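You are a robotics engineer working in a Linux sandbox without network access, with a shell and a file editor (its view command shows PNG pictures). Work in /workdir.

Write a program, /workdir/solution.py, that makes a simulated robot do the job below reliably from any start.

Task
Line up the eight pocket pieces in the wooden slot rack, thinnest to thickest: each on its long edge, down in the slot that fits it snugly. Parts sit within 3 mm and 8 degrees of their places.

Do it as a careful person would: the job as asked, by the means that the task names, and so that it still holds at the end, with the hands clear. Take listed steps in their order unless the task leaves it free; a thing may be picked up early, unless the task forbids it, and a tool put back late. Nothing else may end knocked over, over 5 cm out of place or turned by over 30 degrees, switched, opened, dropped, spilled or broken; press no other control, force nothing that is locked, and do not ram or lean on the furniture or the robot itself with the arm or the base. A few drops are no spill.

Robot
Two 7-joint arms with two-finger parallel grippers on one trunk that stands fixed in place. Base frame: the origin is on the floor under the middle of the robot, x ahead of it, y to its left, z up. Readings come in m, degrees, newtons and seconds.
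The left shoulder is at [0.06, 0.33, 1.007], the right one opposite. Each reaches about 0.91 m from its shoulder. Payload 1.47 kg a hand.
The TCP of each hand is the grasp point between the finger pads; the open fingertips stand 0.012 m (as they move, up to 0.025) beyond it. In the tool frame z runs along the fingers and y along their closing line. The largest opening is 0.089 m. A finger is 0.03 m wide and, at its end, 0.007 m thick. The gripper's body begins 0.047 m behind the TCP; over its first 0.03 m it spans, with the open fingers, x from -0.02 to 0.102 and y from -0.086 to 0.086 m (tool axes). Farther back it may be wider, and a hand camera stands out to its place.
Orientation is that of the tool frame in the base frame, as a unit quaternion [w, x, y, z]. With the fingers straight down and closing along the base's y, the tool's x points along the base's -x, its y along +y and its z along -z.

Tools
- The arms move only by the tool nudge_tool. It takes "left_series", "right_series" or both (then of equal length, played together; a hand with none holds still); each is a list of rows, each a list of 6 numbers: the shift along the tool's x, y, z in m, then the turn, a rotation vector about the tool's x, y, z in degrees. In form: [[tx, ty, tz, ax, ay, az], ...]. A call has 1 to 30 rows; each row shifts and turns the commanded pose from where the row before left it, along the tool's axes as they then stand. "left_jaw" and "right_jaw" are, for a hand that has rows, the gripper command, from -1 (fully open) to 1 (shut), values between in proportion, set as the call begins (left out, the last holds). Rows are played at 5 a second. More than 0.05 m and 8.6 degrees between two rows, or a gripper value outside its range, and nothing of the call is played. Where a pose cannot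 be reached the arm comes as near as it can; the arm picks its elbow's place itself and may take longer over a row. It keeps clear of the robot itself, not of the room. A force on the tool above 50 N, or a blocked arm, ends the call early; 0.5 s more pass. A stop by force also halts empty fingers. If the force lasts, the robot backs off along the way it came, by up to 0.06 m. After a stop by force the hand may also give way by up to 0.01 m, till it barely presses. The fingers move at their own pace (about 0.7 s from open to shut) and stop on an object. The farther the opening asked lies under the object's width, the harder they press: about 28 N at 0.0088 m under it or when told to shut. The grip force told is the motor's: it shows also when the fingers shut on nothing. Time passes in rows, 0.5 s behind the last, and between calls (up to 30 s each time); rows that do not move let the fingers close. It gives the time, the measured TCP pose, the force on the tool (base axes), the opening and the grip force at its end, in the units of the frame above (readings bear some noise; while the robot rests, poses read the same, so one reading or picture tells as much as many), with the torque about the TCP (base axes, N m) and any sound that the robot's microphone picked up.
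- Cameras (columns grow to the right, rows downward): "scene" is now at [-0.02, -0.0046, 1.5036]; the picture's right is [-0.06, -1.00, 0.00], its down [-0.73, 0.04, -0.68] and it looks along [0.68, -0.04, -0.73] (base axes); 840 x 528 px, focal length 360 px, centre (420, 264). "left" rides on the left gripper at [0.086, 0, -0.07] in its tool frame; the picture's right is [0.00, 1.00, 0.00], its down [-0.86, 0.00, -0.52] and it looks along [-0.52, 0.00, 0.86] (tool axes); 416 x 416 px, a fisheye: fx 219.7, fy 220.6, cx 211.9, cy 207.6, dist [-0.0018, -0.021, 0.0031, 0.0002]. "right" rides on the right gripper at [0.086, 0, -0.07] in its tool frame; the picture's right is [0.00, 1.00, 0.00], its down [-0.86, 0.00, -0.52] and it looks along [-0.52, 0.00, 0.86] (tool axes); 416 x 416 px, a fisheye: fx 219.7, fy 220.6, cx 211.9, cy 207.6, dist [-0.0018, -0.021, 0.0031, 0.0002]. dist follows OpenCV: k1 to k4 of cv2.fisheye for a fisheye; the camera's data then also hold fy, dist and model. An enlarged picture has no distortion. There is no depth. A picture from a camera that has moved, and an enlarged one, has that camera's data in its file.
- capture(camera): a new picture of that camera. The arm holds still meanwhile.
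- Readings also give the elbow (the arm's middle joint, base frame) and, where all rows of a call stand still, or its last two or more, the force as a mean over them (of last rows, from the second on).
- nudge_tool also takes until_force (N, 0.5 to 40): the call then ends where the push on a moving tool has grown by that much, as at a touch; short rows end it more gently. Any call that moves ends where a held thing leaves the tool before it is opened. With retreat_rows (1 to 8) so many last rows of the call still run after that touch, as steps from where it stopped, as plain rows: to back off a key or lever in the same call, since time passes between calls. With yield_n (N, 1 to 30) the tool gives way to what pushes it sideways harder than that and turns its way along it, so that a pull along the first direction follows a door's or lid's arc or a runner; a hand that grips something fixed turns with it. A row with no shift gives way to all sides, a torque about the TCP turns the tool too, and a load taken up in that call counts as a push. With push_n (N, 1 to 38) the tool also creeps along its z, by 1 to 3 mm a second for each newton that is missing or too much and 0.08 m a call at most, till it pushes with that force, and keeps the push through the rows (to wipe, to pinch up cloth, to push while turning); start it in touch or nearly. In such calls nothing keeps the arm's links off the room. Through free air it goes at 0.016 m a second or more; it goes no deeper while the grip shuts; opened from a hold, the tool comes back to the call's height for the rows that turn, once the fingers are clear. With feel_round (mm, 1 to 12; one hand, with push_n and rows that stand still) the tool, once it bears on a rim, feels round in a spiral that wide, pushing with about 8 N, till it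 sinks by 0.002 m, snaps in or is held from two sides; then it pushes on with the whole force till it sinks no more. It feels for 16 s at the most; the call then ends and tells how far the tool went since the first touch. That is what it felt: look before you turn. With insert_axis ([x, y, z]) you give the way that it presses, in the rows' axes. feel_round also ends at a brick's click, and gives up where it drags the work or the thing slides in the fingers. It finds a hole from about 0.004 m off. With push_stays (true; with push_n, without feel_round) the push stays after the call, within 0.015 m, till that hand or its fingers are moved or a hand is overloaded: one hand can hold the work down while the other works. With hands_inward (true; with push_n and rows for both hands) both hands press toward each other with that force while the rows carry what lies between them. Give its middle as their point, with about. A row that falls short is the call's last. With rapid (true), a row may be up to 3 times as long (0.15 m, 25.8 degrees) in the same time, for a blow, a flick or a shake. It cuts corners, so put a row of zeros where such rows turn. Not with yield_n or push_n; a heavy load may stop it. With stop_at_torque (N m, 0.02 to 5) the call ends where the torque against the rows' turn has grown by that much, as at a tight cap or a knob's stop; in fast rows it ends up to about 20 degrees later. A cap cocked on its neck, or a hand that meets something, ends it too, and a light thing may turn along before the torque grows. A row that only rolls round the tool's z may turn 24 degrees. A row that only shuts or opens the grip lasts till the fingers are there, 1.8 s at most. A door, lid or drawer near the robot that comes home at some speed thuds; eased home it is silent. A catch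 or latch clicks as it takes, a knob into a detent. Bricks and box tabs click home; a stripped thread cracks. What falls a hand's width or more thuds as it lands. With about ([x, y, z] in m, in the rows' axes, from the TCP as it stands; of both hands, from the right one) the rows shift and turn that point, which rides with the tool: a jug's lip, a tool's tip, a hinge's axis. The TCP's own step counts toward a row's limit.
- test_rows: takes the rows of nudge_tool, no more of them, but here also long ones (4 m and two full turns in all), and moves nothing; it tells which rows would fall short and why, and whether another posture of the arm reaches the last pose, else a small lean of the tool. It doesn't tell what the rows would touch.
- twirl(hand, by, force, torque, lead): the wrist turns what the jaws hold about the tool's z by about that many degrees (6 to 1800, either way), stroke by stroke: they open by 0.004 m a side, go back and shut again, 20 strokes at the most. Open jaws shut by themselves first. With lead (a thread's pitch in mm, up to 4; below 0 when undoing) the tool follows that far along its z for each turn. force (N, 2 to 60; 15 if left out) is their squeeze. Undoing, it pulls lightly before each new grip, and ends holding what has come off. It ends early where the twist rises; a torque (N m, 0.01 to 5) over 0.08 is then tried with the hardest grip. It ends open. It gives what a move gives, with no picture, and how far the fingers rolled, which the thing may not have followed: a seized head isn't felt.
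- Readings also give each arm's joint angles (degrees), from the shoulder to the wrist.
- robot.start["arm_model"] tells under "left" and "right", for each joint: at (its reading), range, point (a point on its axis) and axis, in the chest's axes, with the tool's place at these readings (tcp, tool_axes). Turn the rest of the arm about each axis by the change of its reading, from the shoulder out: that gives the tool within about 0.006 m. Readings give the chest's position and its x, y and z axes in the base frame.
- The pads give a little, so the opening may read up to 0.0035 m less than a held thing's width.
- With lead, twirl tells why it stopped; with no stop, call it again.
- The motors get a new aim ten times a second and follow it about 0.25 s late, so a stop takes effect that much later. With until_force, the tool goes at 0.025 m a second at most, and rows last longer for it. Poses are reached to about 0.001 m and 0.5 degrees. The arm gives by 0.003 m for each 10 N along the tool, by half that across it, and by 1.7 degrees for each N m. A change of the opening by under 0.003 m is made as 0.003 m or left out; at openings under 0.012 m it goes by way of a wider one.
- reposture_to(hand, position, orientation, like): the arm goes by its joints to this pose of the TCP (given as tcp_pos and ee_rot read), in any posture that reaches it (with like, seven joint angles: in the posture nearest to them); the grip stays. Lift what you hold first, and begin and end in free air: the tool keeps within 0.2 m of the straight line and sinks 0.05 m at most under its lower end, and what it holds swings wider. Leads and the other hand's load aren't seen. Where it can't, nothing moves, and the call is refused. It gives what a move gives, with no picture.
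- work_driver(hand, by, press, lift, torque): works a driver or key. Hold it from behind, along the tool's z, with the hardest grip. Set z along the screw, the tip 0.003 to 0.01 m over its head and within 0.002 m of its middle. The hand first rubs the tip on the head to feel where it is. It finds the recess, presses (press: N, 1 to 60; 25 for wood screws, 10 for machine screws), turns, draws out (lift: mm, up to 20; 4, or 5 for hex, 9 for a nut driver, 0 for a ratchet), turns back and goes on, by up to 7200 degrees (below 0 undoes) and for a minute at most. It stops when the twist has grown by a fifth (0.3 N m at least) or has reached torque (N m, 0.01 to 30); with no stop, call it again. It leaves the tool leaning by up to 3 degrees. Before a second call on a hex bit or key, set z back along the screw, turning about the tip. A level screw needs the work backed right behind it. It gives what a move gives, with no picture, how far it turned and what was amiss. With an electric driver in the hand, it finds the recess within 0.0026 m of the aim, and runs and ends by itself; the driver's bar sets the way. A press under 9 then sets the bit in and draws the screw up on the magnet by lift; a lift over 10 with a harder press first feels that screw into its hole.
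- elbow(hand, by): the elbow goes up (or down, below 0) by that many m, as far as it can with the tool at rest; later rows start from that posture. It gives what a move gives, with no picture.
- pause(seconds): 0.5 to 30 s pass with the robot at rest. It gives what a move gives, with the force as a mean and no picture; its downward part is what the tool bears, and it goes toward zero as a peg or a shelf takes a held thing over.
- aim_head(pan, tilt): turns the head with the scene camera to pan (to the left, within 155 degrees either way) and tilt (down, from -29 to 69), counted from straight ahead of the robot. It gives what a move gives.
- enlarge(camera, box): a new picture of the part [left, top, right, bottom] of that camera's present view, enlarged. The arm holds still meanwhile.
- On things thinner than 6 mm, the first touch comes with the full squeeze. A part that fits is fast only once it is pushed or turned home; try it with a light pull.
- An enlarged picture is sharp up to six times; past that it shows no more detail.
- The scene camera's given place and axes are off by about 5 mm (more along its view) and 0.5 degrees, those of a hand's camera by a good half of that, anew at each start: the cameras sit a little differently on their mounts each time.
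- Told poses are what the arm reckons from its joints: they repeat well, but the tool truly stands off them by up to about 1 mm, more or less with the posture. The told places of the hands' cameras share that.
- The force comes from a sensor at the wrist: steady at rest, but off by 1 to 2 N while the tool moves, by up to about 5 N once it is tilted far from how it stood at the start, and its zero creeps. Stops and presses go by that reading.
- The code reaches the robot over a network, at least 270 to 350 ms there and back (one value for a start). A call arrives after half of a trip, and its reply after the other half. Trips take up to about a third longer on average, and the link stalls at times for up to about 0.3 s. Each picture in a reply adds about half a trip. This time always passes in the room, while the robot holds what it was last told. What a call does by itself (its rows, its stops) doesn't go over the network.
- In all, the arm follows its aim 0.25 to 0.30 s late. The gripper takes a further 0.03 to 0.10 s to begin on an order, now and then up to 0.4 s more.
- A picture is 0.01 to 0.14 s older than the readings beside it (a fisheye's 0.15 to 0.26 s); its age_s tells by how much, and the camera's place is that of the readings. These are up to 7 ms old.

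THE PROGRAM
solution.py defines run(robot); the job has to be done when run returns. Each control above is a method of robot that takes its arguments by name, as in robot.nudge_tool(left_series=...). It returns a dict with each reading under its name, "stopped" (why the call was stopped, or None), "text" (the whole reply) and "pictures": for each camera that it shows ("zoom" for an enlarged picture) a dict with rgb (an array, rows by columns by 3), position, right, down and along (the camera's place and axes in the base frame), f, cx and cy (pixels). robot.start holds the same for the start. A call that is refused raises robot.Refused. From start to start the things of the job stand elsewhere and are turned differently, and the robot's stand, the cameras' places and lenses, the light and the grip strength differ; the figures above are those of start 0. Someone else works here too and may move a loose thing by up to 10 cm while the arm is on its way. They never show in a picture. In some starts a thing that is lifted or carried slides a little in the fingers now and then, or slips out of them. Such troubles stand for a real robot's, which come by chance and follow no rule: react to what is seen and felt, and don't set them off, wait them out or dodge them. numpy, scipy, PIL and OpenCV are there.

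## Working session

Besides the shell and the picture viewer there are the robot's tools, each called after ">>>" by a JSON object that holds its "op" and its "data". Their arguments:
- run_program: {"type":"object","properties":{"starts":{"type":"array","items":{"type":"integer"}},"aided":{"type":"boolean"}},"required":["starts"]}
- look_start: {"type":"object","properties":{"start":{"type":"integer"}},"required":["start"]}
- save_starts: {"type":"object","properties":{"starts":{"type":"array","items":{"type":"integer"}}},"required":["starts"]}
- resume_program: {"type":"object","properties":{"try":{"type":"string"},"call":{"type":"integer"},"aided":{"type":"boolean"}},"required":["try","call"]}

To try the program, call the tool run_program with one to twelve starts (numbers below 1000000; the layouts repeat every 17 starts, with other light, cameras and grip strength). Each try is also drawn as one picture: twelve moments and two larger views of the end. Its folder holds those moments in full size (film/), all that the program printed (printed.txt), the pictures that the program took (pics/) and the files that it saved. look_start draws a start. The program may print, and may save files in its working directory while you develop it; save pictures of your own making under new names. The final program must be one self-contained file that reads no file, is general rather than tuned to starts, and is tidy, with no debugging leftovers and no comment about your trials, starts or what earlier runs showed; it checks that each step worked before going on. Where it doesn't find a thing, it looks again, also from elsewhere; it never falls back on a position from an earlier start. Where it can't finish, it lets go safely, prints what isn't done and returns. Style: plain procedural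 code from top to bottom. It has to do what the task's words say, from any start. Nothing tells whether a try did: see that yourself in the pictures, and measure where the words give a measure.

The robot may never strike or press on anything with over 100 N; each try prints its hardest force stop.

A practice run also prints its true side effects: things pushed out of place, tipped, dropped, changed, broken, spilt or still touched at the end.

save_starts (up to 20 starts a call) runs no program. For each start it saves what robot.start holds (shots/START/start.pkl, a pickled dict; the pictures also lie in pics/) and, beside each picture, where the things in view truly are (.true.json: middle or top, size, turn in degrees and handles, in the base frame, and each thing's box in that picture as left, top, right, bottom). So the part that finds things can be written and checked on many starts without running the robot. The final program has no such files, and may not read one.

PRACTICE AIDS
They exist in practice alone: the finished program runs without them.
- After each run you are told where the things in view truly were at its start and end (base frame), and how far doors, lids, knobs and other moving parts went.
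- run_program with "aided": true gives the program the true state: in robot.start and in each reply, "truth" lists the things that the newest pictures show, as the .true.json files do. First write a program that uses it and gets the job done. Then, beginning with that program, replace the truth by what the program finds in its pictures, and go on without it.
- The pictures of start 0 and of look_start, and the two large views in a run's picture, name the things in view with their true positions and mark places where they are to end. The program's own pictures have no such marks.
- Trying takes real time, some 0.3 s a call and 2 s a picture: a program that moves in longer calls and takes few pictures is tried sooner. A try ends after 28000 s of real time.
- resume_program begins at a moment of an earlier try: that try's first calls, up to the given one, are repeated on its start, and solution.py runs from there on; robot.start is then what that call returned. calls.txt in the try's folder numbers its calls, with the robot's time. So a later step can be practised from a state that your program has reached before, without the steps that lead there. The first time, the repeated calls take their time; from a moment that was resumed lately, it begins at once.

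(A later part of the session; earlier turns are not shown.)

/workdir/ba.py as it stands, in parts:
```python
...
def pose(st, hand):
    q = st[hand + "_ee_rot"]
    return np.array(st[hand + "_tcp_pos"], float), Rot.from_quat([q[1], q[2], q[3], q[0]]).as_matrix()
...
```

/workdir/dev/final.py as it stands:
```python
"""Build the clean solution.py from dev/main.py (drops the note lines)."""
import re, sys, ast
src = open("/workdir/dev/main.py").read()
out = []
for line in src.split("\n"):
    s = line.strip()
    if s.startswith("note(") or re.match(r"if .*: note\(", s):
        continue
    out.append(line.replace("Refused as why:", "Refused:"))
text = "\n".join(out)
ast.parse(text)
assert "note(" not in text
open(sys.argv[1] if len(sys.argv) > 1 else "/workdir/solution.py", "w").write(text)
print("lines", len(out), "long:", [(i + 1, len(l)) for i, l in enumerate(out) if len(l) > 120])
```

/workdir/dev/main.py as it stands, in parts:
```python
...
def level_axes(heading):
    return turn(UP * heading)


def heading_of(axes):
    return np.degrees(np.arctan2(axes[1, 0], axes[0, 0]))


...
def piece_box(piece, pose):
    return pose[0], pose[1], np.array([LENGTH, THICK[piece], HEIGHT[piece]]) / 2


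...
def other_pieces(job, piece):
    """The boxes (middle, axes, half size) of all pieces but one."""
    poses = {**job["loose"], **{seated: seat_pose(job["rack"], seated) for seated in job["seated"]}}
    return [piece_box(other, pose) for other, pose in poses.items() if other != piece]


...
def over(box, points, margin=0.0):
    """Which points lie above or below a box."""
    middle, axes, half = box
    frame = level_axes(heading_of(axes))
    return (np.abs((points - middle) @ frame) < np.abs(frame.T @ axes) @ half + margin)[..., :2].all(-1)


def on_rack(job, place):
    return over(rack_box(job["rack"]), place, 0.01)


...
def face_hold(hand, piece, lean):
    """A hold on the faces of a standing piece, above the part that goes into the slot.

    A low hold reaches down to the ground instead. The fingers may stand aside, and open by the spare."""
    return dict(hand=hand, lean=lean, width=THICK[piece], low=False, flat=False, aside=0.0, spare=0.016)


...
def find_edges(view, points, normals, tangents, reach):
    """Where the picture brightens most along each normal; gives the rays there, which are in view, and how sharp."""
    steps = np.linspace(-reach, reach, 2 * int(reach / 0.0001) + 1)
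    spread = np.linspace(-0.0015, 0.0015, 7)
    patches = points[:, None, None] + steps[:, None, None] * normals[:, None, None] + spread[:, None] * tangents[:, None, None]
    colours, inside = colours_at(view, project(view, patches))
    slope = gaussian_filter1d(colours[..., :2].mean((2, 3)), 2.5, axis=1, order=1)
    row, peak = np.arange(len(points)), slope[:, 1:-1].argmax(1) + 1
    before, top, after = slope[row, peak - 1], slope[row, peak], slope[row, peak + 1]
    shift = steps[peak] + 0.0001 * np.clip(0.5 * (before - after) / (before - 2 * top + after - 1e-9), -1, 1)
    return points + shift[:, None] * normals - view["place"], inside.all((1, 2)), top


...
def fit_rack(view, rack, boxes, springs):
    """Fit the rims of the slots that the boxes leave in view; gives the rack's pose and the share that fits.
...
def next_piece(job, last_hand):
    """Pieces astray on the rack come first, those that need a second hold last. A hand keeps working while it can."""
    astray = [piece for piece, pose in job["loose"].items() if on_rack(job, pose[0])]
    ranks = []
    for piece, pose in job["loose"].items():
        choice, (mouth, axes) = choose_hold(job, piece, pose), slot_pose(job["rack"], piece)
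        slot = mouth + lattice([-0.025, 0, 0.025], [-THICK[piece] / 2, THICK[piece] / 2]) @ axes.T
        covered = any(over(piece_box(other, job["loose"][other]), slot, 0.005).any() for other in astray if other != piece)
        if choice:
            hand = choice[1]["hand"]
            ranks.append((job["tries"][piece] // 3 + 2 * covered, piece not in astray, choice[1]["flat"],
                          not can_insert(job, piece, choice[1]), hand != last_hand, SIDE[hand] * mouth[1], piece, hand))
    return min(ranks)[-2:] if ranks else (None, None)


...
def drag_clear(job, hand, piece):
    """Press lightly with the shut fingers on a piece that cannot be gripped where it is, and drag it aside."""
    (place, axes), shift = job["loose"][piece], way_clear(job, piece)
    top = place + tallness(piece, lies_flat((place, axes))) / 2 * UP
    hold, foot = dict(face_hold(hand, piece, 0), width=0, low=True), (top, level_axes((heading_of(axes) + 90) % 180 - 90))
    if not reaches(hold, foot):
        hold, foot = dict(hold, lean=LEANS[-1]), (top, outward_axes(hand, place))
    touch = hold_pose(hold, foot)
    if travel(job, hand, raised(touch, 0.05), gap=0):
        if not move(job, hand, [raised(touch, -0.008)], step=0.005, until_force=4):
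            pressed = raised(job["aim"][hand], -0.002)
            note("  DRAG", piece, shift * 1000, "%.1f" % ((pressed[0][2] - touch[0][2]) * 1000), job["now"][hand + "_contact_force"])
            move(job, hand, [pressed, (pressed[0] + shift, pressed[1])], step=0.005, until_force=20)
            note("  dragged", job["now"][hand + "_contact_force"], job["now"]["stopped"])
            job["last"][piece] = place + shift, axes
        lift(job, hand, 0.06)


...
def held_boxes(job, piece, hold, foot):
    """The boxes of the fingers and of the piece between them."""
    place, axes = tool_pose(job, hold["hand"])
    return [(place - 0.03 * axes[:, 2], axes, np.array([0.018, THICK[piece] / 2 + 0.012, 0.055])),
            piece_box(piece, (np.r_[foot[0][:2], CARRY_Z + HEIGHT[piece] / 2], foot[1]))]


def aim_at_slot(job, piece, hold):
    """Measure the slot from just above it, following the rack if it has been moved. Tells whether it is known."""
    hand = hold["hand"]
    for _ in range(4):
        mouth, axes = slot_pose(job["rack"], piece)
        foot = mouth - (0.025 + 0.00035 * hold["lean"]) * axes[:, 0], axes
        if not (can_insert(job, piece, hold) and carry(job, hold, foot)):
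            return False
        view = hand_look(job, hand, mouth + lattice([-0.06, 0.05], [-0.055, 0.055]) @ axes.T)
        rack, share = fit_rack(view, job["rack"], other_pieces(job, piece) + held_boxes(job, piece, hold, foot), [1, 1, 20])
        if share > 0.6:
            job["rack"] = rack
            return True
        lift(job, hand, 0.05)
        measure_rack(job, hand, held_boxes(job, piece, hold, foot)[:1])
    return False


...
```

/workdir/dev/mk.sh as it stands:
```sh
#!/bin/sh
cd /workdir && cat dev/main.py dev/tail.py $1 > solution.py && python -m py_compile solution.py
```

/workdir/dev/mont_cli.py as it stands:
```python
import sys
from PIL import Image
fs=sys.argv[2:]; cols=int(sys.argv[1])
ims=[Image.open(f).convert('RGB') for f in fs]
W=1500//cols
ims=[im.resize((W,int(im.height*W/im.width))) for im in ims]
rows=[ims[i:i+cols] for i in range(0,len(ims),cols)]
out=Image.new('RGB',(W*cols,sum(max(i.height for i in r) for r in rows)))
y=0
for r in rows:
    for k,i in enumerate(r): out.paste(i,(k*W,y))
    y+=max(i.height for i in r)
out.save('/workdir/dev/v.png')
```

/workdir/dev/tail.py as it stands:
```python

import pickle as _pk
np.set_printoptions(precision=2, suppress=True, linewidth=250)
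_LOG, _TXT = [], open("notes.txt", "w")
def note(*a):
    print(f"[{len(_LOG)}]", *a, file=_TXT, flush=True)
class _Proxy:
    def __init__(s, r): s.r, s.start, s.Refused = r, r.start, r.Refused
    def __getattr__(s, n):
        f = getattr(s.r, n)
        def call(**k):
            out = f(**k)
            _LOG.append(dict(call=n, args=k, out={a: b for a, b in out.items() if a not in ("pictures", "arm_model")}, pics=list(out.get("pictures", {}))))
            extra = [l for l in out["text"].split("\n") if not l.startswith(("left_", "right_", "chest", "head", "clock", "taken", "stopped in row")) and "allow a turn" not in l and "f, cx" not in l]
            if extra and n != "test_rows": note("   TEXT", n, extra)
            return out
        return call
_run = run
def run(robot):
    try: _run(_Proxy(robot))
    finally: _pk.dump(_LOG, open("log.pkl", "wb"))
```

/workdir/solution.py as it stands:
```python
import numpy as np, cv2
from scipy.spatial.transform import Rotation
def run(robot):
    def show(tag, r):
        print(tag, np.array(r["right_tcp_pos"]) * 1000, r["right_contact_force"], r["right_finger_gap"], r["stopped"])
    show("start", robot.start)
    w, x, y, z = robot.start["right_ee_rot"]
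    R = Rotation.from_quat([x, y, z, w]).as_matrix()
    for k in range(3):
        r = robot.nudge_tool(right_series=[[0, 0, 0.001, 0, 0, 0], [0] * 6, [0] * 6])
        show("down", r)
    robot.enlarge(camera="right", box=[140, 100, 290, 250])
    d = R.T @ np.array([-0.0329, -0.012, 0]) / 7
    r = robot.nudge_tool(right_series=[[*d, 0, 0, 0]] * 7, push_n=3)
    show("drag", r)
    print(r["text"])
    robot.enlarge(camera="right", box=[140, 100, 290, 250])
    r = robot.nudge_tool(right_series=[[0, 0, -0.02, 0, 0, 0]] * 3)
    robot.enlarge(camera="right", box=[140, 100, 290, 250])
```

>>> {"op": "resume_program", "data": {"try": "021_start29", "call": 68, "aided": true}}

```text
start 29: the program ran to its end; ended at 166 s after 8 calls; force stops 0; side effects: none; picture: runs/022_start29/film.png
truly, at the start (base frame, m): slot rack middle [0.609, 0.01, 0.775], turned -86.0 degrees; bottle opener middle [0.548, -0.333, 0.781], turned -82.0 degrees; key finder middle [0.643, 0.377, 0.783], turned -99.0 degrees; keyring light middle [0.637, -0.242, 0.781], turned 82.0 degrees; pocket loupe middle [0.549, 0.292, 0.783], turned -83.0 degrees; pocket compass middle [0.553, 0.382, 0.784], turned 91.0 degrees; pill case middle [0.638, -0.332, 0.782], turned -99.0 degrees; pocket tape measure middle [0.547, -0.243, 0.785], turned -87.0 degrees; pocket level middle [0.639, 0.287, 0.781], turned -97.0 degrees; line-up parts board middle [0.596, 0.335, 0.764], turned -93.0 degrees; line-up parts board middle [0.593, -0.287, 0.764], turned -90.0 degrees
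truly, at the end (base frame, m): slot rack middle [0.609, 0.01, 0.775], turned -86.0 degrees; bottle opener middle [0.608, 0.151, 0.791], turned -86.0 degrees; key finder middle [0.643, 0.377, 0.783], turned -99.0 degrees; keyring light middle [0.612, 0.082, 0.791], turned 94.0 degrees; pocket loupe middle [0.549, 0.292, 0.783], turned -83.0 degrees; pocket compass middle [0.553, 0.382, 0.784], turned 91.0 degrees; pill case middle [0.637, -0.332, 0.782], turned -99.0 degrees; pocket tape measure middle [0.547, -0.243, 0.785], turned -87.0 degrees; pocket level middle [0.639, 0.287, 0.781], turned -98.0 degrees; line-up parts board middle [0.593, -0.287, 0.764], turned -90.0 degrees; carabiner gate middle [0.756, -0.38, 0.767], turned to -0.0 degrees (shut 0.0, open 32.0); steel carabiner middle [0.769, -0.379, 0.767], turned -82.0 degrees; capsule cap middle [0.77, -0.447, 0.802], turned -90.0 degrees; pill capsule middle [0.77, -0.447, 0.782], turned -90.0 degrees; orange slider pen middle [0.813, -0.402, 0.769], turned -86.0 degrees; yellow fob light middle [0.767, -0.489, 0.768], turned -29.0 degrees
truly, parts that move: lifting lever turns from 0 (shut) to 38 (open) degrees: -0 at the start, -0 to -0 on the way, -0 at the end; gauge plunger slides from 0 (shut) to 30 (open) mm: -0 at the start, -0 to -0 on the way, -0 at the end; carabiner gate turns from 0 (shut) to 32 (open) degrees: -0 at the start, -0 to -0 on the way, -0 at the end
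start [ 638.8 -332.4  821.3] [-0.4, 0.0, 1.2] 0.0 stopped in row 12 (right hand): the force on the tool changed by as much as was asked; the commanded pose now lies on the row's line, as far along as the tool got
down [ 639.1 -332.4  821.3] [0.1, 0.2, 2.5] 0.0 None
down [ 639.1 -332.4  821.3] [-1.1, 0.0, 4.8] 0.0 None
down [ 639.1 -332.4  821.3] [-2.0, -0.1, 6.5] 0.0 None
drag [ 605.1 -345.   820.6] [-0.2, 0.0, -0.1] 0.0 None
clock: 162.8
left_tcp_pos: [0.3998, 0.6005, 1.0201]
left_ee_rot: [0.001, 0.954, 0.299, 0.0]
left_contact_force: [0.0, -0.4, -0.1]
left_moment: [0.04, 0.0, -0.03]
left_finger_gap: 0.0
left_grip_force: 22.7
left_joint angles: [-43.2, -8.3, 4.3, 117.1, 0.8, 71.3, -4.3]
left_elbow: [0.0701, 0.3341, 1.3041]
right_tcp_pos: [0.6051, -0.345, 0.8206]
right_ee_rot: [-0.003, 0.997, -0.081, -0.001]
right_contact_force: [-0.2, 0.0, -0.1]
right_moment: [0.0, -0.02, 0.0]
right_finger_gap: 0.0
right_grip_force: 20.9
right_joint angles: [-19.8, 26.2, 19.9, 109.3, -11.5, 46.5, 15.5]
right_elbow: [0.2291, -0.3721, 1.2479]
right joints allow a turn about the tool's z of: [200.0, -220.0]
chest position: [-0.0001, -0.0001, 1.0069]
chest axes: [[1.0, 0.0, 0.0001], [0.0, 1.0, 0.0], [-0.0001, 0.0, 1.0]]
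head pan, tilt: [0.0, 48.1]
```

```bash
cd /workdir && ls runs/022_start29/pics | tail; python dev/mont_cli.py 3 $(ls runs/022_start29/pics/*zoom*.png | tail -3); python dev/final.py
```

```text
093_zoom.json
093_zoom.png
095_zoom.json
095_zoom.png
098_zoom.json
098_zoom.png
lines 1185 long: [(414, 127), (856, 123), (978, 122), (1037, 124)]
```

View /workdir/dev/v.png

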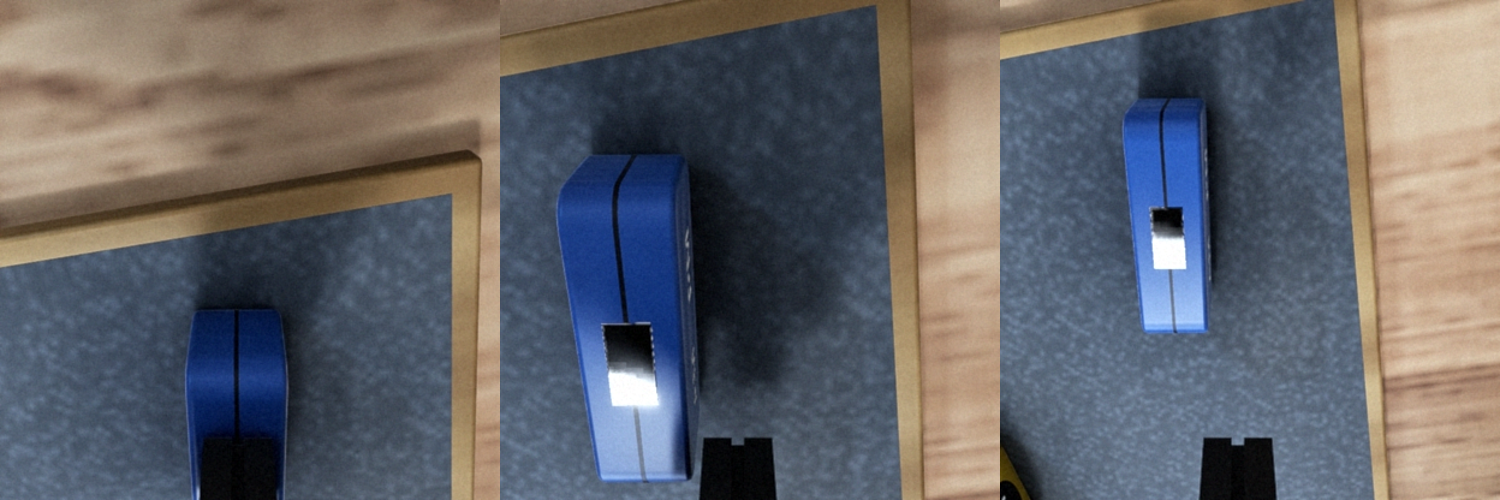

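```bash
cd /workdir && python - <<'EOF'
import re
p = "dev/main.py"
s = open(p).read()
def rep(a, b):
    global s
    assert s.count(a) == 1, (s.count(a), a)
    s = s.replace(a, b)
rep('''    patches = points[:, None, None] + steps[:, None, None] * normals[:, None, None] + spread[:, None] * tangents[:, None, None]
''', '''    lines = points[:, None] + steps[:, None] * normals[:, None]
    patches = lines[:, :, None] + spread[:, None] * tangents[:, None, None]
''')
rep('''        covered = any(over(piece_box(other, job["loose"][other]), slot, 0.005).any() for other in astray if other != piece)
''', '''        covered = any(over(piece_box(other, job["loose"][other]), slot, 0.005).any() for other in astray - {piece})
''')
rep('''    astray = [piece for piece, pose in job["loose"].items() if on_rack(job, pose[0])]
''', '''    astray = {piece for piece, pose in job["loose"].items() if on_rack(job, pose[0])}
''')
rep('''    hold, foot = dict(face_hold(hand, piece, 0), width=0, low=True), (top, level_axes((heading_of(axes) + 90) % 180 - 90))
''', '''    hold = dict(face_hold(hand, piece, 0), width=0, low=True)
    foot = top, level_axes((heading_of(axes) + 90) % 180 - 90)
''')
rep('''        rack, share = fit_rack(view, job["rack"], other_pieces(job, piece) + held_boxes(job, piece, hold, foot), [1, 1, 20])
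''', '''        boxes = other_pieces(job, piece) + held_boxes(job, piece, hold, foot)
        rack, share = fit_rack(view, job["rack"], boxes, [1, 1, 20])
''')
open(p, "w").write(s)
EOF
cat > dev/lint.py <<'EOF'
import ast, sys
src = open(sys.argv[1]).read(); tree = ast.parse(src)
loads = {n.id for n in ast.walk(tree) if isinstance(n, ast.Name) and isinstance(n.ctx, ast.Load)}
for node in tree.body:
    if isinstance(node, ast.FunctionDef):
        if node.name not in loads and node.name != "run": print("unused function", node.name)
        l = {n.id for n in ast.walk(node) if isinstance(n, ast.Name) and isinstance(n.ctx, ast.Load)}
        st = {n.id for n in ast.walk(node) if isinstance(n, ast.Name) and isinstance(n.ctx, ast.Store)} | {a.arg for n in ast.walk(node) if isinstance(n, ast.arguments) for a in n.args}
        if st - l - {"_"}: print(node.name, "unused locals", st - l - {"_"})
    elif isinstance(node, ast.Assign):
        for n in ast.walk(node):
            if isinstance(n, ast.Name) and isinstance(n.ctx, ast.Store) and n.id not in loads: print("unused const", n.id)
    elif isinstance(node, (ast.Import, ast.ImportFrom)):
        for a in node.names:
            if (a.asname or a.name) not in loads: print("unused import", a.name)
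EOF
python dev/final.py && python dev/lint.py solution.py; cp dev/main.py dev/main_v6.py; cat dev/brief.py | head -60
```

```text
lines 1188 long: []
ASIDE="'aside': 0,"; TIGHT='0.008}'; E_=''; A_=' aside'; T_=' tight'
import sys,re
# one line per attempt; attempts that went smoothly are only named
for run in sys.argv[1:]:
    print('==',run); blocks=[[]]
    for l in open(f'/workdir/runs/{run}/notes.txt'):
        l=re.sub(r'\s+',' ',l.strip())
        if ' PIECE ' in l: blocks.append([])
        blocks[-1].append(l)
    for b in blocks:
        out=[]; odd=False
        for l in b:
            n,l=l.split(' ',1)
            if l.startswith('PIECE'): out.append(n+l[6:])
            elif l.startswith('measure'):
                m=re.match(r'measure \d (\d) (\S+) (\S+) (\S+) \[(.*)\] (\w+) (\S+)',l); p=[round(float(v)) for v in m[5].split()]
                out.append(f'm({m[2]},{m[3]} {p[0]},{p[1]},{p[2]} {m[6][0]}{m[7]})'); odd|=m[6]=='flat' or float(m[2])<0.7
            elif l.startswith('hold'):
                m=re.match(r"hold \d \('(\S+)', .*'lean': (\d+), 'width': (?:np.float64\()?([\d.]+).*'(\S+)'\)",l)
                out.append(f'h({m[1]} l{m[2]} w{float(m[3])*1000:.0f} {m[4]}{E_ if ASIDE in l else A_}{T_ if TIGHT in l else E_})' if m else 'hNone'); odd|=not m
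            elif l.startswith('pick'):
                w=l.split(); out.append(f'p({w[2][0]} {w[3]} {float(w[4])*1000:.1f})'); odd|=w[2]!='True'
            elif l.startswith('pass'): out.append(l[:22]); odd=True
            elif l.startswith('spot'): out.append(re.sub(r'(\.\d)\d+',r'\1',l)); odd=True
            elif l.startswith('down'): out.append('d'+l[5:].split(']')[0]+']')
            elif l.startswith('FEEL'): out.append('F'+l[5:].split(']')[0]+']'+('T/O' if l.endswith('None') else '')); odd=True
            elif l.startswith('NOT ARRIVED'): out.append('NA'+l[11:].split(']')[0]+']'+('LEFT' if 'left the tool' in l else 'FORCE' if 'force' in l or 'blocked' in l else '')); odd=True
            elif l.startswith(('DRAG','dragged')): out.append(l[:70]); odd=True
            elif l.startswith('INJECTED'): out.append('DROP'); odd=True
            elif l.startswith('REFUSED'): out.append(l[:80]); odd=True
            elif l.startswith('TEXT') and 'heard' in l: out.append('thud'); odd=True
            elif l.startswith('fit_rack') and float(l.split()[1])<0.65: out.append('rack'+l.split()[1]); odd=True
            elif l.startswith('SURVEY'):
                out.append(('ABOVE' if 'True' in l[:12] else 'S')+str(l.split('seated ')[1].split(']')[0].count(',')+1)); odd=True
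            elif l.startswith('shift'): out.append(l.split(']')[0]+']')
        print(' '.join(out) if odd else out[0] if out else '')
```

```bash
cd /workdir && dev/mk.sh && echo ok
```

```text
ok
```

>>> {"op": "run_program", "data": {"starts": [130,131,132,133,134,135,136,137,138,139,140,141]}}

```text
start 130: the program ran to its end; ended at 369 s after 184 calls; force stops 0; side effects: none; picture: runs/023_start130/film.png
truly, at the start (base frame, m): slot rack middle [0.591, -0.063, 0.775], turned 94.0 degrees; bottle opener middle [0.561, -0.407, 0.781], turned -76.0 degrees; key finder middle [0.659, 0.329, 0.783], turned -92.0 degrees; keyring light middle [0.641, -0.308, 0.781], turned 88.0 degrees; pocket loupe middle [0.575, 0.234, 0.783], turned -76.0 degrees; pocket compass middle [0.569, 0.324, 0.784], turned 98.0 degrees; pill case middle [0.651, -0.398, 0.782], turned -93.0 degrees; pocket tape measure middle [0.552, -0.318, 0.785], turned -81.0 degrees; pocket level middle [0.665, 0.24, 0.781], turned -90.0 degrees; line-up parts board middle [0.601, -0.358, 0.764], turned -84.0 degrees; line-up parts board middle [0.617, 0.282, 0.764], turned -86.0 degrees
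truly, at the end (base frame, m): slot rack middle [0.591, -0.063, 0.775], turned 94.0 degrees; bottle opener middle [0.593, -0.203, 0.791], turned -86.0 degrees; key finder middle [0.589, -0.171, 0.793], turned -86.0 degrees; keyring light middle [0.589, -0.135, 0.791], turned 94.0 degrees; pocket loupe middle [0.585, -0.099, 0.793], turned -86.0 degrees; pocket compass middle [0.583, -0.06, 0.794], turned 94.0 degrees; pill case middle [0.581, -0.019, 0.792], turned -86.0 degrees; pocket tape measure middle [0.577, 0.025, 0.795], turned -86.0 degrees; pocket level middle [0.574, 0.069, 0.791], turned -87.0 degrees; line-up parts board middle [0.601, -0.358, 0.764], turned -84.0 degrees; capsule cap middle [0.77, -0.497, 0.802], turned -90.0 degrees
truly, parts that move: carabiner gate turns from 0 (shut) to 32 (open) degrees: -0 at the start, -0 to -0 on the way, -0 at the end; lifting lever turns from 0 (shut) to 38 (open) degrees: -0 at the start, -0 to -0 on the way, -0 at the end; scale power key slides from 0 (shut) to 2 (open) mm: -0 at the start, -0 to -0 on the way, -0 at the end; tare key slides from 0 (shut) to 2 (open) mm: -0 at the start, -0 to -0 on the way, -0 at the end; caliper slider slides from 0 (shut) to 150 (open) mm: -0 at the start, -0 to -0 on the way, -0 at the end; gauge plunger slides from 0 (shut) to 30 (open) mm: -0 at the start, -0 to -0 on the way, -0 at the end; orange pen thumb slider slides from 0 (shut) to 8 (open) mm: 0 at the start, 0 to 0 on the way, 0 at the end
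All eight pieces stand in their slots.

start 131: the program ran to its end; ended at 293 s after 152 calls; force stops 0; side effects: none; picture: runs/023_start131/film.png
truly, at the start (base frame, m): slot rack middle [0.609, 0.01, 0.775], turned -86.0 degrees; bottle opener middle [0.548, -0.333, 0.781], turned -82.0 degrees; key finder middle [0.643, 0.377, 0.783], turned -99.0 degrees; keyring light middle [0.637, -0.242, 0.781], turned 82.0 degrees; pocket loupe middle [0.549, 0.292, 0.783], turned -83.0 degrees; pocket compass middle [0.553, 0.382, 0.784], turned 91.0 degrees; pill case middle [0.638, -0.332, 0.782], turned -99.0 degrees; pocket tape measure middle [0.547, -0.243, 0.785], turned -87.0 degrees; pocket level middle [0.639, 0.287, 0.781], turned -97.0 degrees; line-up parts board middle [0.596, 0.335, 0.764], turned -93.0 degrees; line-up parts board middle [0.593, -0.287, 0.764], turned -90.0 degrees
truly, at the end (base frame, m): slot rack middle [0.609, 0.01, 0.775], turned -86.0 degrees; bottle opener middle [0.609, 0.151, 0.791], turned -86.0 degrees; key finder middle [0.609, 0.117, 0.793], turned -86.0 degrees; keyring light middle [0.612, 0.082, 0.791], turned 94.0 degrees; pocket loupe middle [0.616, 0.045, 0.793], turned -86.0 degrees; pocket compass middle [0.619, 0.007, 0.794], turned 94.0 degrees; pill case middle [0.62, -0.034, 0.792], turned -86.0 degrees; pocket tape measure middle [0.624, -0.077, 0.795], turned -86.0 degrees; pocket level middle [0.627, -0.122, 0.791], turned -86.0 degrees; line-up parts board middle [0.596, 0.335, 0.764], turned -93.0 degrees; line-up parts board middle [0.593, -0.287, 0.764], turned -90.0 degrees
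truly, parts that move: carabiner gate turns from 0 (shut) to 32 (open) degrees: -0 at the start, -0 to -0 on the way, -0 at the end; lifting lever turns from 0 (shut) to 38 (open) degrees: -0 at the start, -0 to -0 on the way, -0 at the end; tare key slides from 0 (shut) to 2 (open) mm: -0 at the start, -0 to -0 on the way, -0 at the end; scale power key slides from 0 (shut) to 2 (open) mm: -0 at the start, -0 to -0 on the way, -0 at the end
All eight pieces stand in their slots.

start 132: the program ran to its end; ended at 305 s after 152 calls; force stops 0; side effects: none; picture: runs/023_start132/film.png
truly, at the start (base frame, m): slot rack middle [0.727, -0.048, 0.775], turned -100.0 degrees; bottle opener middle [0.657, -0.42, 0.781], turned -75.0 degrees; key finder middle [0.74, 0.306, 0.783], turned -100.0 degrees; keyring light middle [0.736, -0.32, 0.781], turned 89.0 degrees; pocket loupe middle [0.643, 0.223, 0.783], turned -84.0 degrees; pocket compass middle [0.65, 0.312, 0.784], turned 90.0 degrees; pill case middle [0.746, -0.41, 0.782], turned -92.0 degrees; pocket tape measure middle [0.646, -0.331, 0.785], turned -80.0 degrees; pocket level middle [0.733, 0.216, 0.781], turned -98.0 degrees
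truly, at the end (base frame, m): slot rack middle [0.727, -0.048, 0.775], turned -101.0 degrees; bottle opener middle [0.76, 0.089, 0.791], turned -101.0 degrees; key finder middle [0.755, 0.056, 0.793], turned -100.0 degrees; keyring light middle [0.748, 0.022, 0.791], turned 79.0 degrees; pocket loupe middle [0.742, -0.015, 0.793], turned -101.0 degrees; pocket compass middle [0.735, -0.054, 0.794], turned 80.0 degrees; pill case middle [0.726, -0.093, 0.792], turned -101.0 degrees; pocket tape measure middle [0.717, -0.136, 0.795], turned -101.0 degrees; pocket level middle [0.71, -0.18, 0.791], turned -101.0 degrees
truly, parts that move: carabiner gate turns from 0 (shut) to 32 (open) degrees: -0 at the start, -0 to -0 on the way, -0 at the end; lifting lever turns from 0 (shut) to 38 (open) degrees: -0 at the start, -0 to -0 on the way, -0 at the end; gauge plunger slides from 0 (shut) to 30 (open) mm: -0 at the start, -0 to -0 on the way, -0 at the end; tare key slides from 0 (shut) to 2 (open) mm: -0 at the start, -0 to -0 on the way, -0 at the end; scale power key slides from 0 (shut) to 2 (open) mm: -0 at the start, -0 to -0 on the way, -0 at the end; orange pen thumb slider slides from 0 (shut) to 8 (open) mm: 0 at the start, 0 to 0 on the way, 0 at the end
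All eight pieces stand in their slots.

start 133: the program ran to its end; ended at 371 s after 183 calls; force stops 0; side effects: none; picture: runs/023_start133/film.png
truly, at the start (base frame, m): slot rack middle [0.623, 0.092, 0.775], turned -93.0 degrees; bottle opener middle [0.576, -0.29, 0.781], turned -80.0 degrees; key finder middle [0.655, 0.465, 0.783], turned -102.0 degrees; keyring light middle [0.663, -0.196, 0.781], turned 84.0 degrees; pocket loupe middle [0.556, 0.384, 0.783], turned -86.0 degrees; pocket compass middle [0.565, 0.474, 0.784], turned 88.0 degrees; pill case middle [0.666, -0.286, 0.782], turned -97.0 degrees; pocket tape measure middle [0.573, -0.2, 0.785], turned -85.0 degrees; pocket level middle [0.646, 0.375, 0.781], turned -100.0 degrees; line-up parts board middle [0.605, 0.425, 0.764], turned -96.0 degrees; line-up parts board middle [0.619, -0.243, 0.764], turned -88.0 degrees
truly, at the end (base frame, m): slot rack middle [0.623, 0.092, 0.775], turned -93.0 degrees; bottle opener middle [0.638, 0.231, 0.791], turned -93.0 degrees; key finder middle [0.636, 0.198, 0.793], turned -93.0 degrees; keyring light middle [0.635, 0.163, 0.791], turned 88.0 degrees; pocket loupe middle [0.633, 0.126, 0.793], turned -93.0 degrees; pocket compass middle [0.63, 0.088, 0.794], turned 87.0 degrees; pill case middle [0.629, 0.047, 0.792], turned -93.0 degrees; pocket tape measure middle [0.627, 0.004, 0.795], turned -93.0 degrees; pocket level middle [0.624, -0.042, 0.791], turned -93.0 degrees; line-up parts board middle [0.605, 0.425, 0.764], turned -96.0 degrees
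truly, parts that move: carabiner gate turns from 0 (shut) to 32 (open) degrees: -0 at the start, -0 to -0 on the way, -0 at the end; lifting lever turns from 0 (shut) to 38 (open) degrees: -0 at the start, -0 to -0 on the way, -0 at the end; tare key slides from 0 (shut) to 2 (open) mm: -0 at the start, -0 to -0 on the way, -0 at the end; scale power key slides from 0 (shut) to 2 (open) mm: -0 at the start, -0 to -0 on the way, -0 at the end; orange pen thumb slider slides from 0 (shut) to 8 (open) mm: 0 at the start, 0 to 0 on the way, 0 at the end
All eight pieces stand in their slots.

start 134: the program ran to its end; ended at 390 s after 189 calls; force stops 0; side effects: none; picture: runs/023_start134/film.png
truly, at the start (base frame, m): slot rack middle [0.739, 0.041, 0.775], turned -86.0 degrees; bottle opener middle [0.638, -0.327, 0.781], turned -81.0 degrees; key finder middle [0.744, 0.402, 0.783], turned -86.0 degrees; keyring light middle [0.726, -0.236, 0.781], turned 83.0 degrees; pocket loupe middle [0.671, 0.297, 0.783], turned -70.0 degrees; pocket compass middle [0.655, 0.386, 0.784], turned 104.0 degrees; pill case middle [0.728, -0.326, 0.782], turned -98.0 degrees; pocket tape measure middle [0.636, -0.237, 0.785], turned -86.0 degrees; pocket level middle [0.76, 0.313, 0.781], turned -84.0 degrees; line-up parts board middle [0.707, 0.349, 0.764], turned -80.0 degrees
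truly, at the end (base frame, m): slot rack middle [0.739, 0.041, 0.775], turned -86.0 degrees; bottle opener middle [0.736, 0.182, 0.791], turned -86.0 degrees; key finder middle [0.739, 0.148, 0.793], turned -86.0 degrees; keyring light middle [0.741, 0.114, 0.791], turned 94.0 degrees; pocket loupe middle [0.745, 0.077, 0.793], turned -86.0 degrees; pocket compass middle [0.748, 0.038, 0.794], turned 94.0 degrees; pill case middle [0.75, -0.003, 0.792], turned -85.0 degrees; pocket tape measure middle [0.754, -0.046, 0.795], turned -86.0 degrees; pocket level middle [0.756, -0.091, 0.791], turned -85.0 degrees
truly, parts that move: carabiner gate turns from 0 (shut) to 32 (open) degrees: -0 at the start, -0 to -0 on the way, -0 at the end; lifting lever turns from 0 (shut) to 38 (open) degrees: -0 at the start, -0 to -0 on the way, -0 at the end; gauge plunger slides from 0 (shut) to 30 (open) mm: -0 at the start, -0 to -0 on the way, -0 at the end; tare key slides from 0 (shut) to 2 (open) mm: -0 at the start, -0 to -0 on the way, -0 at the end; scale power key slides from 0 (shut) to 2 (open) mm: -0 at the start, -0 to -0 on the way, -0 at the end; orange pen thumb slider slides from 0 (shut) to 8 (open) mm: 0 at the start, 0 to 0 on the way, 0 at the end
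All eight pieces stand in their slots.

start 135: the program ran to its end; ended at 405 s after 193 calls; force stops 0; side effects: none; picture: runs/023_start135/film.png
truly, at the start (base frame, m): slot rack middle [0.694, -0.071, 0.778], turned 74.0 degrees; bottle opener middle [0.662, -0.385, 0.781], turned -81.0 degrees; key finder middle [0.735, 0.357, 0.783], turned -93.0 degrees; keyring light middle [0.75, -0.293, 0.781], turned 83.0 degrees; pocket loupe middle [0.651, 0.262, 0.783], turned -77.0 degrees; pocket compass middle [0.646, 0.352, 0.784], turned 97.0 degrees; pill case middle [0.752, -0.383, 0.782], turned -98.0 degrees; pocket tape measure middle [0.66, -0.295, 0.785], turned -86.0 degrees; pocket level middle [0.741, 0.267, 0.781], turned -91.0 degrees
truly, at the end (base frame, m): slot rack middle [0.694, -0.071, 0.778], turned 75.0 degrees; bottle opener middle [0.648, -0.203, 0.796], turned 75.0 degrees; key finder middle [0.658, -0.172, 0.798], turned -106.0 degrees; keyring light middle [0.667, -0.138, 0.796], turned 74.0 degrees; pocket loupe middle [0.678, -0.103, 0.796], turned -106.0 degrees; pocket compass middle [0.688, -0.065, 0.797], turned 75.0 degrees; pill case middle [0.698, -0.025, 0.795], turned -105.0 degrees; pocket tape measure middle [0.71, 0.016, 0.796], turned -105.0 degrees; pocket level middle [0.723, 0.059, 0.792], turned -105.0 degrees
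truly, parts that move: carabiner gate turns from 0 (shut) to 32 (open) degrees: -0 at the start, -0 to -0 on the way, -0 at the end; orange pen thumb slider slides from 0 (shut) to 8 (open) mm: 0 at the start, 0 to 0 on the way, 0 at the end; tare key slides from 0 (shut) to 2 (open) mm: -0 at the start, -0 to -0 on the way, -0 at the end; caliper slider slides from 0 (shut) to 150 (open) mm: -0 at the start, -0 to -0 on the way, -0 at the end; lifting lever turns from 0 (shut) to 38 (open) degrees: -0 at the start, -0 to -0 on the way, -0 at the end; fob light button slides from 0 (shut) to 2 (open) mm: -0 at the start, -0 to -0 on the way, -0 at the end
All eight pieces stand in their slots.

start 136: the program ran to its end; ended at 297 s after 154 calls; force stops 0; side effects: none; picture: runs/023_start136/film.png
truly, at the start (base frame, m): slot rack middle [0.663, 0.053, 0.778], turned -81.0 degrees; bottle opener middle [0.646, -0.308, 0.781], turned -83.0 degrees; key finder middle [0.749, 0.365, 0.783], turned -94.0 degrees; keyring light middle [0.738, -0.221, 0.781], turned 81.0 degrees; pocket loupe middle [0.661, 0.272, 0.783], turned -78.0 degrees; pocket compass middle [0.659, 0.362, 0.784], turned 96.0 degrees; pill case middle [0.736, -0.311, 0.782], turned -100.0 degrees; pocket tape measure middle [0.648, -0.218, 0.785], turned -88.0 degrees; pocket level middle [0.751, 0.275, 0.781], turned -92.0 degrees; line-up parts board middle [0.705, 0.319, 0.764], turned -88.0 degrees
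truly, at the end (base frame, m): slot rack middle [0.663, 0.053, 0.778], turned -81.0 degrees; bottle opener middle [0.649, 0.192, 0.796], turned -81.0 degrees; key finder middle [0.655, 0.16, 0.798], turned -81.0 degrees; keyring light middle [0.66, 0.125, 0.796], turned 99.0 degrees; pocket loupe middle [0.666, 0.089, 0.797], turned -81.0 degrees; pocket compass middle [0.671, 0.049, 0.797], turned 99.0 degrees; pill case middle [0.677, 0.009, 0.795], turned -81.0 degrees; pocket tape measure middle [0.684, -0.034, 0.796], turned -81.0 degrees; pocket level middle [0.692, -0.077, 0.792], turned -81.0 degrees
truly, parts that move: carabiner gate turns from 0 (shut) to 32 (open) degrees: -0 at the start, -0 to -0 on the way, -0 at the end; lifting lever turns from 0 (shut) to 38 (open) degrees: -0 at the start, -0 to -0 on the way, -0 at the end; tare key slides from 0 (shut) to 2 (open) mm: -0 at the start, -0 to -0 on the way, -0 at the end; scale power key slides from 0 (shut) to 2 (open) mm: -0 at the start, -0 to -0 on the way, -0 at the end
All eight pieces stand in their slots.

start 137: the program ran to its end; ended at 286 s after 152 calls; force stops 0; side effects: none; picture: runs/023_start137/film.png
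truly, at the start (base frame, m): slot rack middle [0.542, -0.04, 0.778], turned 77.0 degrees; bottle opener middle [0.498, -0.355, 0.781], turned -81.0 degrees; key finder middle [0.603, 0.317, 0.783], turned -107.0 degrees; keyring light middle [0.585, -0.262, 0.781], turned 83.0 degrees; pocket loupe middle [0.497, 0.246, 0.783], turned -91.0 degrees; pocket compass middle [0.515, 0.334, 0.784], turned 83.0 degrees; pill case middle [0.588, -0.352, 0.782], turned -98.0 degrees; pocket tape measure middle [0.495, -0.265, 0.785], turned -86.0 degrees; pocket level middle [0.586, 0.229, 0.781], turned -105.0 degrees; line-up parts board middle [0.55, 0.281, 0.764], turned -101.0 degrees; line-up parts board middle [0.541, -0.308, 0.764], turned -89.0 degrees
truly, at the end (base frame, m): slot rack middle [0.542, -0.04, 0.778], turned 77.0 degrees; bottle opener middle [0.501, -0.174, 0.796], turned -103.0 degrees; key finder middle [0.51, -0.142, 0.798], turned -103.0 degrees; keyring light middle [0.518, -0.109, 0.796], turned 77.0 degrees; pocket loupe middle [0.526, -0.072, 0.796], turned -103.0 degrees; pocket compass middle [0.536, -0.034, 0.797], turned 77.0 degrees; pill case middle [0.544, 0.006, 0.795], turned -103.0 degrees; pocket tape measure middle [0.554, 0.048, 0.796], turned -103.0 degrees; pocket level middle [0.565, 0.092, 0.792], turned -104.0 degrees; line-up parts board middle [0.541, -0.308, 0.764], turned -89.0 degrees; capsule cap middle [0.72, -0.447, 0.802], turned -90.0 degrees; yellow fob light middle [0.717, -0.489, 0.768], turned -29.0 degrees; fob light button middle [0.726, -0.494, 0.773], slid to -0.0 (shut 0.0, open 0.002); pill capsule middle [0.72, -0.447, 0.782], turned -90.0 degrees; digital caliper middle [0.732, 0.641, 0.763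], turned -88.0 degrees; line-up parts board middle [0.55, 0.281, 0.764], turned -101.0 degrees
truly, parts that move: caliper slider slides from 0 (shut) to 150 (open) mm: -0 at the start, -0 to -0 on the way, -0 at the end; fob light button slides from 0 (shut) to 2 (open) mm: -0 at the start, -0 to -0 on the way, -0 at the end; carabiner gate turns from 0 (shut) to 32 (open) degrees: -0 at the start, -0 to -0 on the way, -0 at the end; orange pen thumb slider slides from 0 (shut) to 8 (open) mm: 0 at the start, 0 to 0 on the way, 0 at the end; tare key slides from 0 (shut) to 2 (open) mm: -0 at the start, -0 to -0 on the way, -0 at the end; lifting lever turns from 0 (shut) to 38 (open) degrees: -0 at the start, -0 to -0 on the way, -0 at the end; gauge plunger slides from 0 (shut) to 30 (open) mm: -0 at the start, -0 to -0 on the way, -0 at the end
All eight pieces stand in their slots.

start 138: the program ran to its end; ended at 346 s after 165 calls; force stops 0; side effects: none; picture: runs/023_start138/film.png
truly, at the start (base frame, m): slot rack middle [0.531, 0.006, 0.775], turned 109.0 degrees; bottle opener middle [0.517, -0.373, 0.781], turned -75.0 degrees; key finder middle [0.594, 0.378, 0.783], turned -103.0 degrees; keyring light middle [0.595, -0.273, 0.781], turned 89.0 degrees; pocket loupe middle [0.494, 0.299, 0.783], turned -87.0 degrees; pocket compass middle [0.504, 0.389, 0.784], turned 87.0 degrees; pill case middle [0.606, -0.362, 0.782], turned -92.0 degrees; pocket tape measure middle [0.506, -0.283, 0.785], turned -80.0 degrees; pocket level middle [0.583, 0.289, 0.781], turned -101.0 degrees; line-up parts board middle [0.556, -0.323, 0.764], turned -83.0 degrees; line-up parts board middle [0.544, 0.339, 0.764], turned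 -97.0 degrees
truly, at the end (base frame, m): slot rack middle [0.532, 0.006, 0.775], turned 109.0 degrees; bottle opener middle [0.571, -0.128, 0.791], turned -71.0 degrees; key finder middle [0.559, -0.098, 0.793], turned -71.0 degrees; keyring light middle [0.548, -0.064, 0.791], turned 110.0 degrees; pocket loupe middle [0.535, -0.03, 0.793], turned -71.0 degrees; pocket compass middle [0.523, 0.007, 0.794], turned 109.0 degrees; pill case middle [0.51, 0.047, 0.792], turned -71.0 degrees; pocket tape measure middle [0.495, 0.087, 0.795], turned -70.0 degrees; pocket level middle [0.481, 0.129, 0.791], turned -71.0 degrees; line-up parts board middle [0.544, 0.339, 0.764], turned -97.0 degrees; line-up parts board middle [0.556, -0.323, 0.764], turned -83.0 degrees; capsule cap middle [0.72, -0.447, 0.802], turned -90.0 degrees; yellow fob light middle [0.717, -0.489, 0.768], turned -29.0 degrees; fob light button middle [0.726, -0.494, 0.773], slid to -0.0 (shut 0.0, open 0.002); pill capsule middle [0.72, -0.447, 0.782], turned -90.0 degrees; digital caliper middle [0.732, 0.641, 0.763], turned -88.0 degrees
truly, parts that move: caliper slider slides from 0 (shut) to 150 (open) mm: -0 at the start, -0 to -0 on the way, -0 at the end; fob light button slides from 0 (shut) to 2 (open) mm: -0 at the start, -0 to -0 on the way, -0 at the end; carabiner gate turns from 0 (shut) to 32 (open) degrees: -0 at the start, -0 to -0 on the way, -0 at the end; orange pen thumb slider slides from 0 (shut) to 8 (open) mm: 0 at the start, 0 to 0 on the way, 0 at the end; lifting lever turns from 0 (shut) to 38 (open) degrees: -0 at the start, -0 to -0 on the way, -0 at the end; gauge plunger slides from 0 (shut) to 30 (open) mm: -0 at the start, -0 to -0 on the way, -0 at the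 end
All eight pieces stand in their slots.

start 139: the program ran to its end; ended at 300 s after 155 calls; force stops 0; side effects: none; picture: runs/023_start139/film.png
truly, at the start (base frame, m): slot rack middle [0.6, 0.103, 0.775], turned -93.0 degrees; bottle opener middle [0.506, -0.234, 0.781], turned -81.0 degrees; key finder middle [0.606, 0.492, 0.783], turned -97.0 degrees; keyring light middle [0.595, -0.142, 0.781], turned 83.0 degrees; pocket loupe middle [0.514, 0.404, 0.783], turned -81.0 degrees; pocket compass middle [0.516, 0.494, 0.784], turned 93.0 degrees; pill case middle [0.596, -0.232, 0.782], turned -98.0 degrees; pocket tape measure middle [0.505, -0.144, 0.785], turned -86.0 degrees; pocket level middle [0.604, 0.402, 0.781], turned -95.0 degrees; line-up parts board middle [0.56, 0.448, 0.764], turned -91.0 degrees; line-up parts board middle [0.551, -0.188, 0.764], turned -89.0 degrees
truly, at the end (base frame, m): slot rack middle [0.6, 0.103, 0.775], turned -93.0 degrees; bottle opener middle [0.614, 0.243, 0.791], turned -93.0 degrees; key finder middle [0.614, 0.21, 0.793], turned -93.0 degrees; keyring light middle [0.613, 0.175, 0.791], turned 87.0 degrees; pocket loupe middle [0.609, 0.138, 0.793], turned -93.0 degrees; pocket compass middle [0.607, 0.1, 0.794], turned 87.0 degrees; pill case middle [0.605, 0.058, 0.792], turned -93.0 degrees; pocket tape measure middle [0.604, 0.015, 0.795], turned -93.0 degrees; pocket level middle [0.6, -0.029, 0.791], turned -93.0 degrees; line-up parts board middle [0.56, 0.448, 0.764], turned -91.0 degrees; scale power key middle [0.73, 0.534, 0.777], slid to -0.0 (shut 0.0, open 0.002); tare key middle [0.726, 0.466, 0.777], slid to -0.0 (shut 0.0, open 0.002)
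truly, parts that move: scale power key slides from 0 (shut) to 2 (open) mm: -0 at the start, -0 to -0 on the way, -0 at the end; tare key slides from 0 (shut) to 2 (open) mm: -0 at the start, -0 to -0 on the way, -0 at the end; carabiner gate turns from 0 (shut) to 32 (open) degrees: -0 at the start, -0 to -0 on the way, -0 at the end; lifting lever turns from 0 (shut) to 38 (open) degrees: -0 at the start, -0 to -0 on the way, -0 at the end; gauge plunger slides from 0 (shut) to 30 (open) mm: -0 at the start, -0 to -0 on the way, -0 at the end
All eight pieces stand in their slots.

start 140: the program ran to its end; ended at 297 s after 153 calls; force stops 0; side effects: none; picture: runs/023_start140/film.png
truly, at the start (base frame, m): slot rack middle [0.661, 0.037, 0.775], turned -93.0 degrees; bottle opener middle [0.565, -0.295, 0.781], turned -82.0 degrees; key finder middle [0.654, 0.394, 0.783], turned -99.0 degrees; keyring light middle [0.655, -0.205, 0.781], turned 82.0 degrees; pocket loupe middle [0.559, 0.309, 0.783], turned -83.0 degrees; pocket compass middle [0.564, 0.399, 0.784], turned 91.0 degrees; pill case middle [0.655, -0.295, 0.782], turned -99.0 degrees; pocket tape measure middle [0.565, -0.205, 0.785], turned -87.0 degrees; pocket level middle [0.649, 0.304, 0.781], turned -97.0 degrees; line-up parts board middle [0.606, 0.352, 0.764], turned -93.0 degrees; line-up parts board middle [0.61, -0.25, 0.764], turned -90.0 degrees; pocket scale middle [0.822, 0.448, 0.769], turned -93.0 degrees
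truly, at the end (base frame, m): slot rack middle [0.661, 0.037, 0.775], turned -93.0 degrees; bottle opener middle [0.675, 0.177, 0.791], turned -93.0 degrees; key finder middle [0.673, 0.143, 0.793], turned -93.0 degrees; keyring light middle [0.671, 0.109, 0.791], turned 87.0 degrees; pocket loupe middle [0.671, 0.072, 0.793], turned -93.0 degrees; pocket compass middle [0.668, 0.033, 0.794], turned 87.0 degrees; pill case middle [0.666, -0.008, 0.792], turned -93.0 degrees; pocket tape measure middle [0.665, -0.051, 0.795], turned -93.0 degrees; pocket level middle [0.662, -0.096, 0.791], turned -93.0 degrees; line-up parts board middle [0.606, 0.352, 0.764], turned -93.0 degrees
truly, parts that move: carabiner gate turns from 0 (shut) to 32 (open) degrees: -0 at the start, -0 to -0 on the way, -0 at the end; lifting lever turns from 0 (shut) to 38 (open) degrees: -0 at the start, -0 to -0 on the way, -0 at the end; gauge plunger slides from 0 (shut) to 30 (open) mm: -0 at the start, -0 to -0 on the way, -0 at the end; tare key slides from 0 (shut) to 2 (open) mm: -0 at the start, -0 to -0 on the way, -0 at the end; scale power key slides from 0 (shut) to 2 (open) mm: -0 at the start, -0 to -0 on the way, -0 at the end; orange pen thumb slider slides from 0 (shut) to 8 (open) mm: 0 at the start, 0 to 0 on the way, 0 at the end; white pen thumb slider slides from 0 (shut) to 8 (open) mm: 0 at the start, 0 to 0 on the way, 0 at the end
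All eight pieces stand in their slots.

start 141: the program ran to its end; ended at 440 s after 203 calls; force stops 0; side effects: none; picture: runs/023_start141/film.png
truly, at the start (base frame, m): slot rack middle [0.697, 0.026, 0.778], turned -96.0 degrees; bottle opener middle [0.64, -0.289, 0.781], turned -82.0 degrees; key finder middle [0.762, 0.427, 0.783], turned -95.0 degrees; keyring light middle [0.729, -0.198, 0.781], turned 82.0 degrees; pocket loupe middle [0.673, 0.336, 0.783], turned -79.0 degrees; pocket compass middle [0.672, 0.426, 0.784], turned 95.0 degrees; pill case middle [0.73, -0.288, 0.782], turned -99.0 degrees; pocket tape measure middle [0.639, -0.199, 0.785], turned -87.0 degrees; pocket level middle [0.763, 0.337, 0.781], turned -93.0 degrees; line-up parts board middle [0.717, 0.382, 0.764], turned -89.0 degrees
truly, at the end (base frame, m): slot rack middle [0.697, 0.026, 0.778], turned -96.0 degrees; bottle opener middle [0.719, 0.164, 0.791], turned -96.0 degrees; key finder middle [0.717, 0.131, 0.794], turned -96.0 degrees; keyring light middle [0.713, 0.096, 0.793], turned 85.0 degrees; pocket loupe middle [0.71, 0.06, 0.795], turned -96.0 degrees; pocket compass middle [0.706, 0.021, 0.797], turned 84.0 degrees; pill case middle [0.7, -0.019, 0.796], turned -96.0 degrees; pocket tape measure middle [0.696, -0.062, 0.799], turned -96.0 degrees; pocket level middle [0.691, -0.107, 0.797], turned -96.0 degrees
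truly, parts that move: carabiner gate turns from 0 (shut) to 32 (open) degrees: -0 at the start, -0 to -0 on the way, -0 at the end; orange pen thumb slider slides from 0 (shut) to 8 (open) mm: 0 at the start, 0 to 0 on the way, 0 at the end; lifting lever turns from 0 (shut) to 38 (open) degrees: -0 at the start, -0 to -0 on the way, -0 at the end; tare key slides from 0 (shut) to 2 (open) mm: -0 at the start, -0 to -0 on the way, -0 at the end; gauge plunger slides from 0 (shut) to 30 (open) mm: -0 at the start, -0 to -0 on the way, -0 at the end; caliper slider slides from 0 (shut) to 150 (open) mm: -0 at the start, -0 to -0 on the way, -0 at the end
All eight pieces stand in their slots.
```

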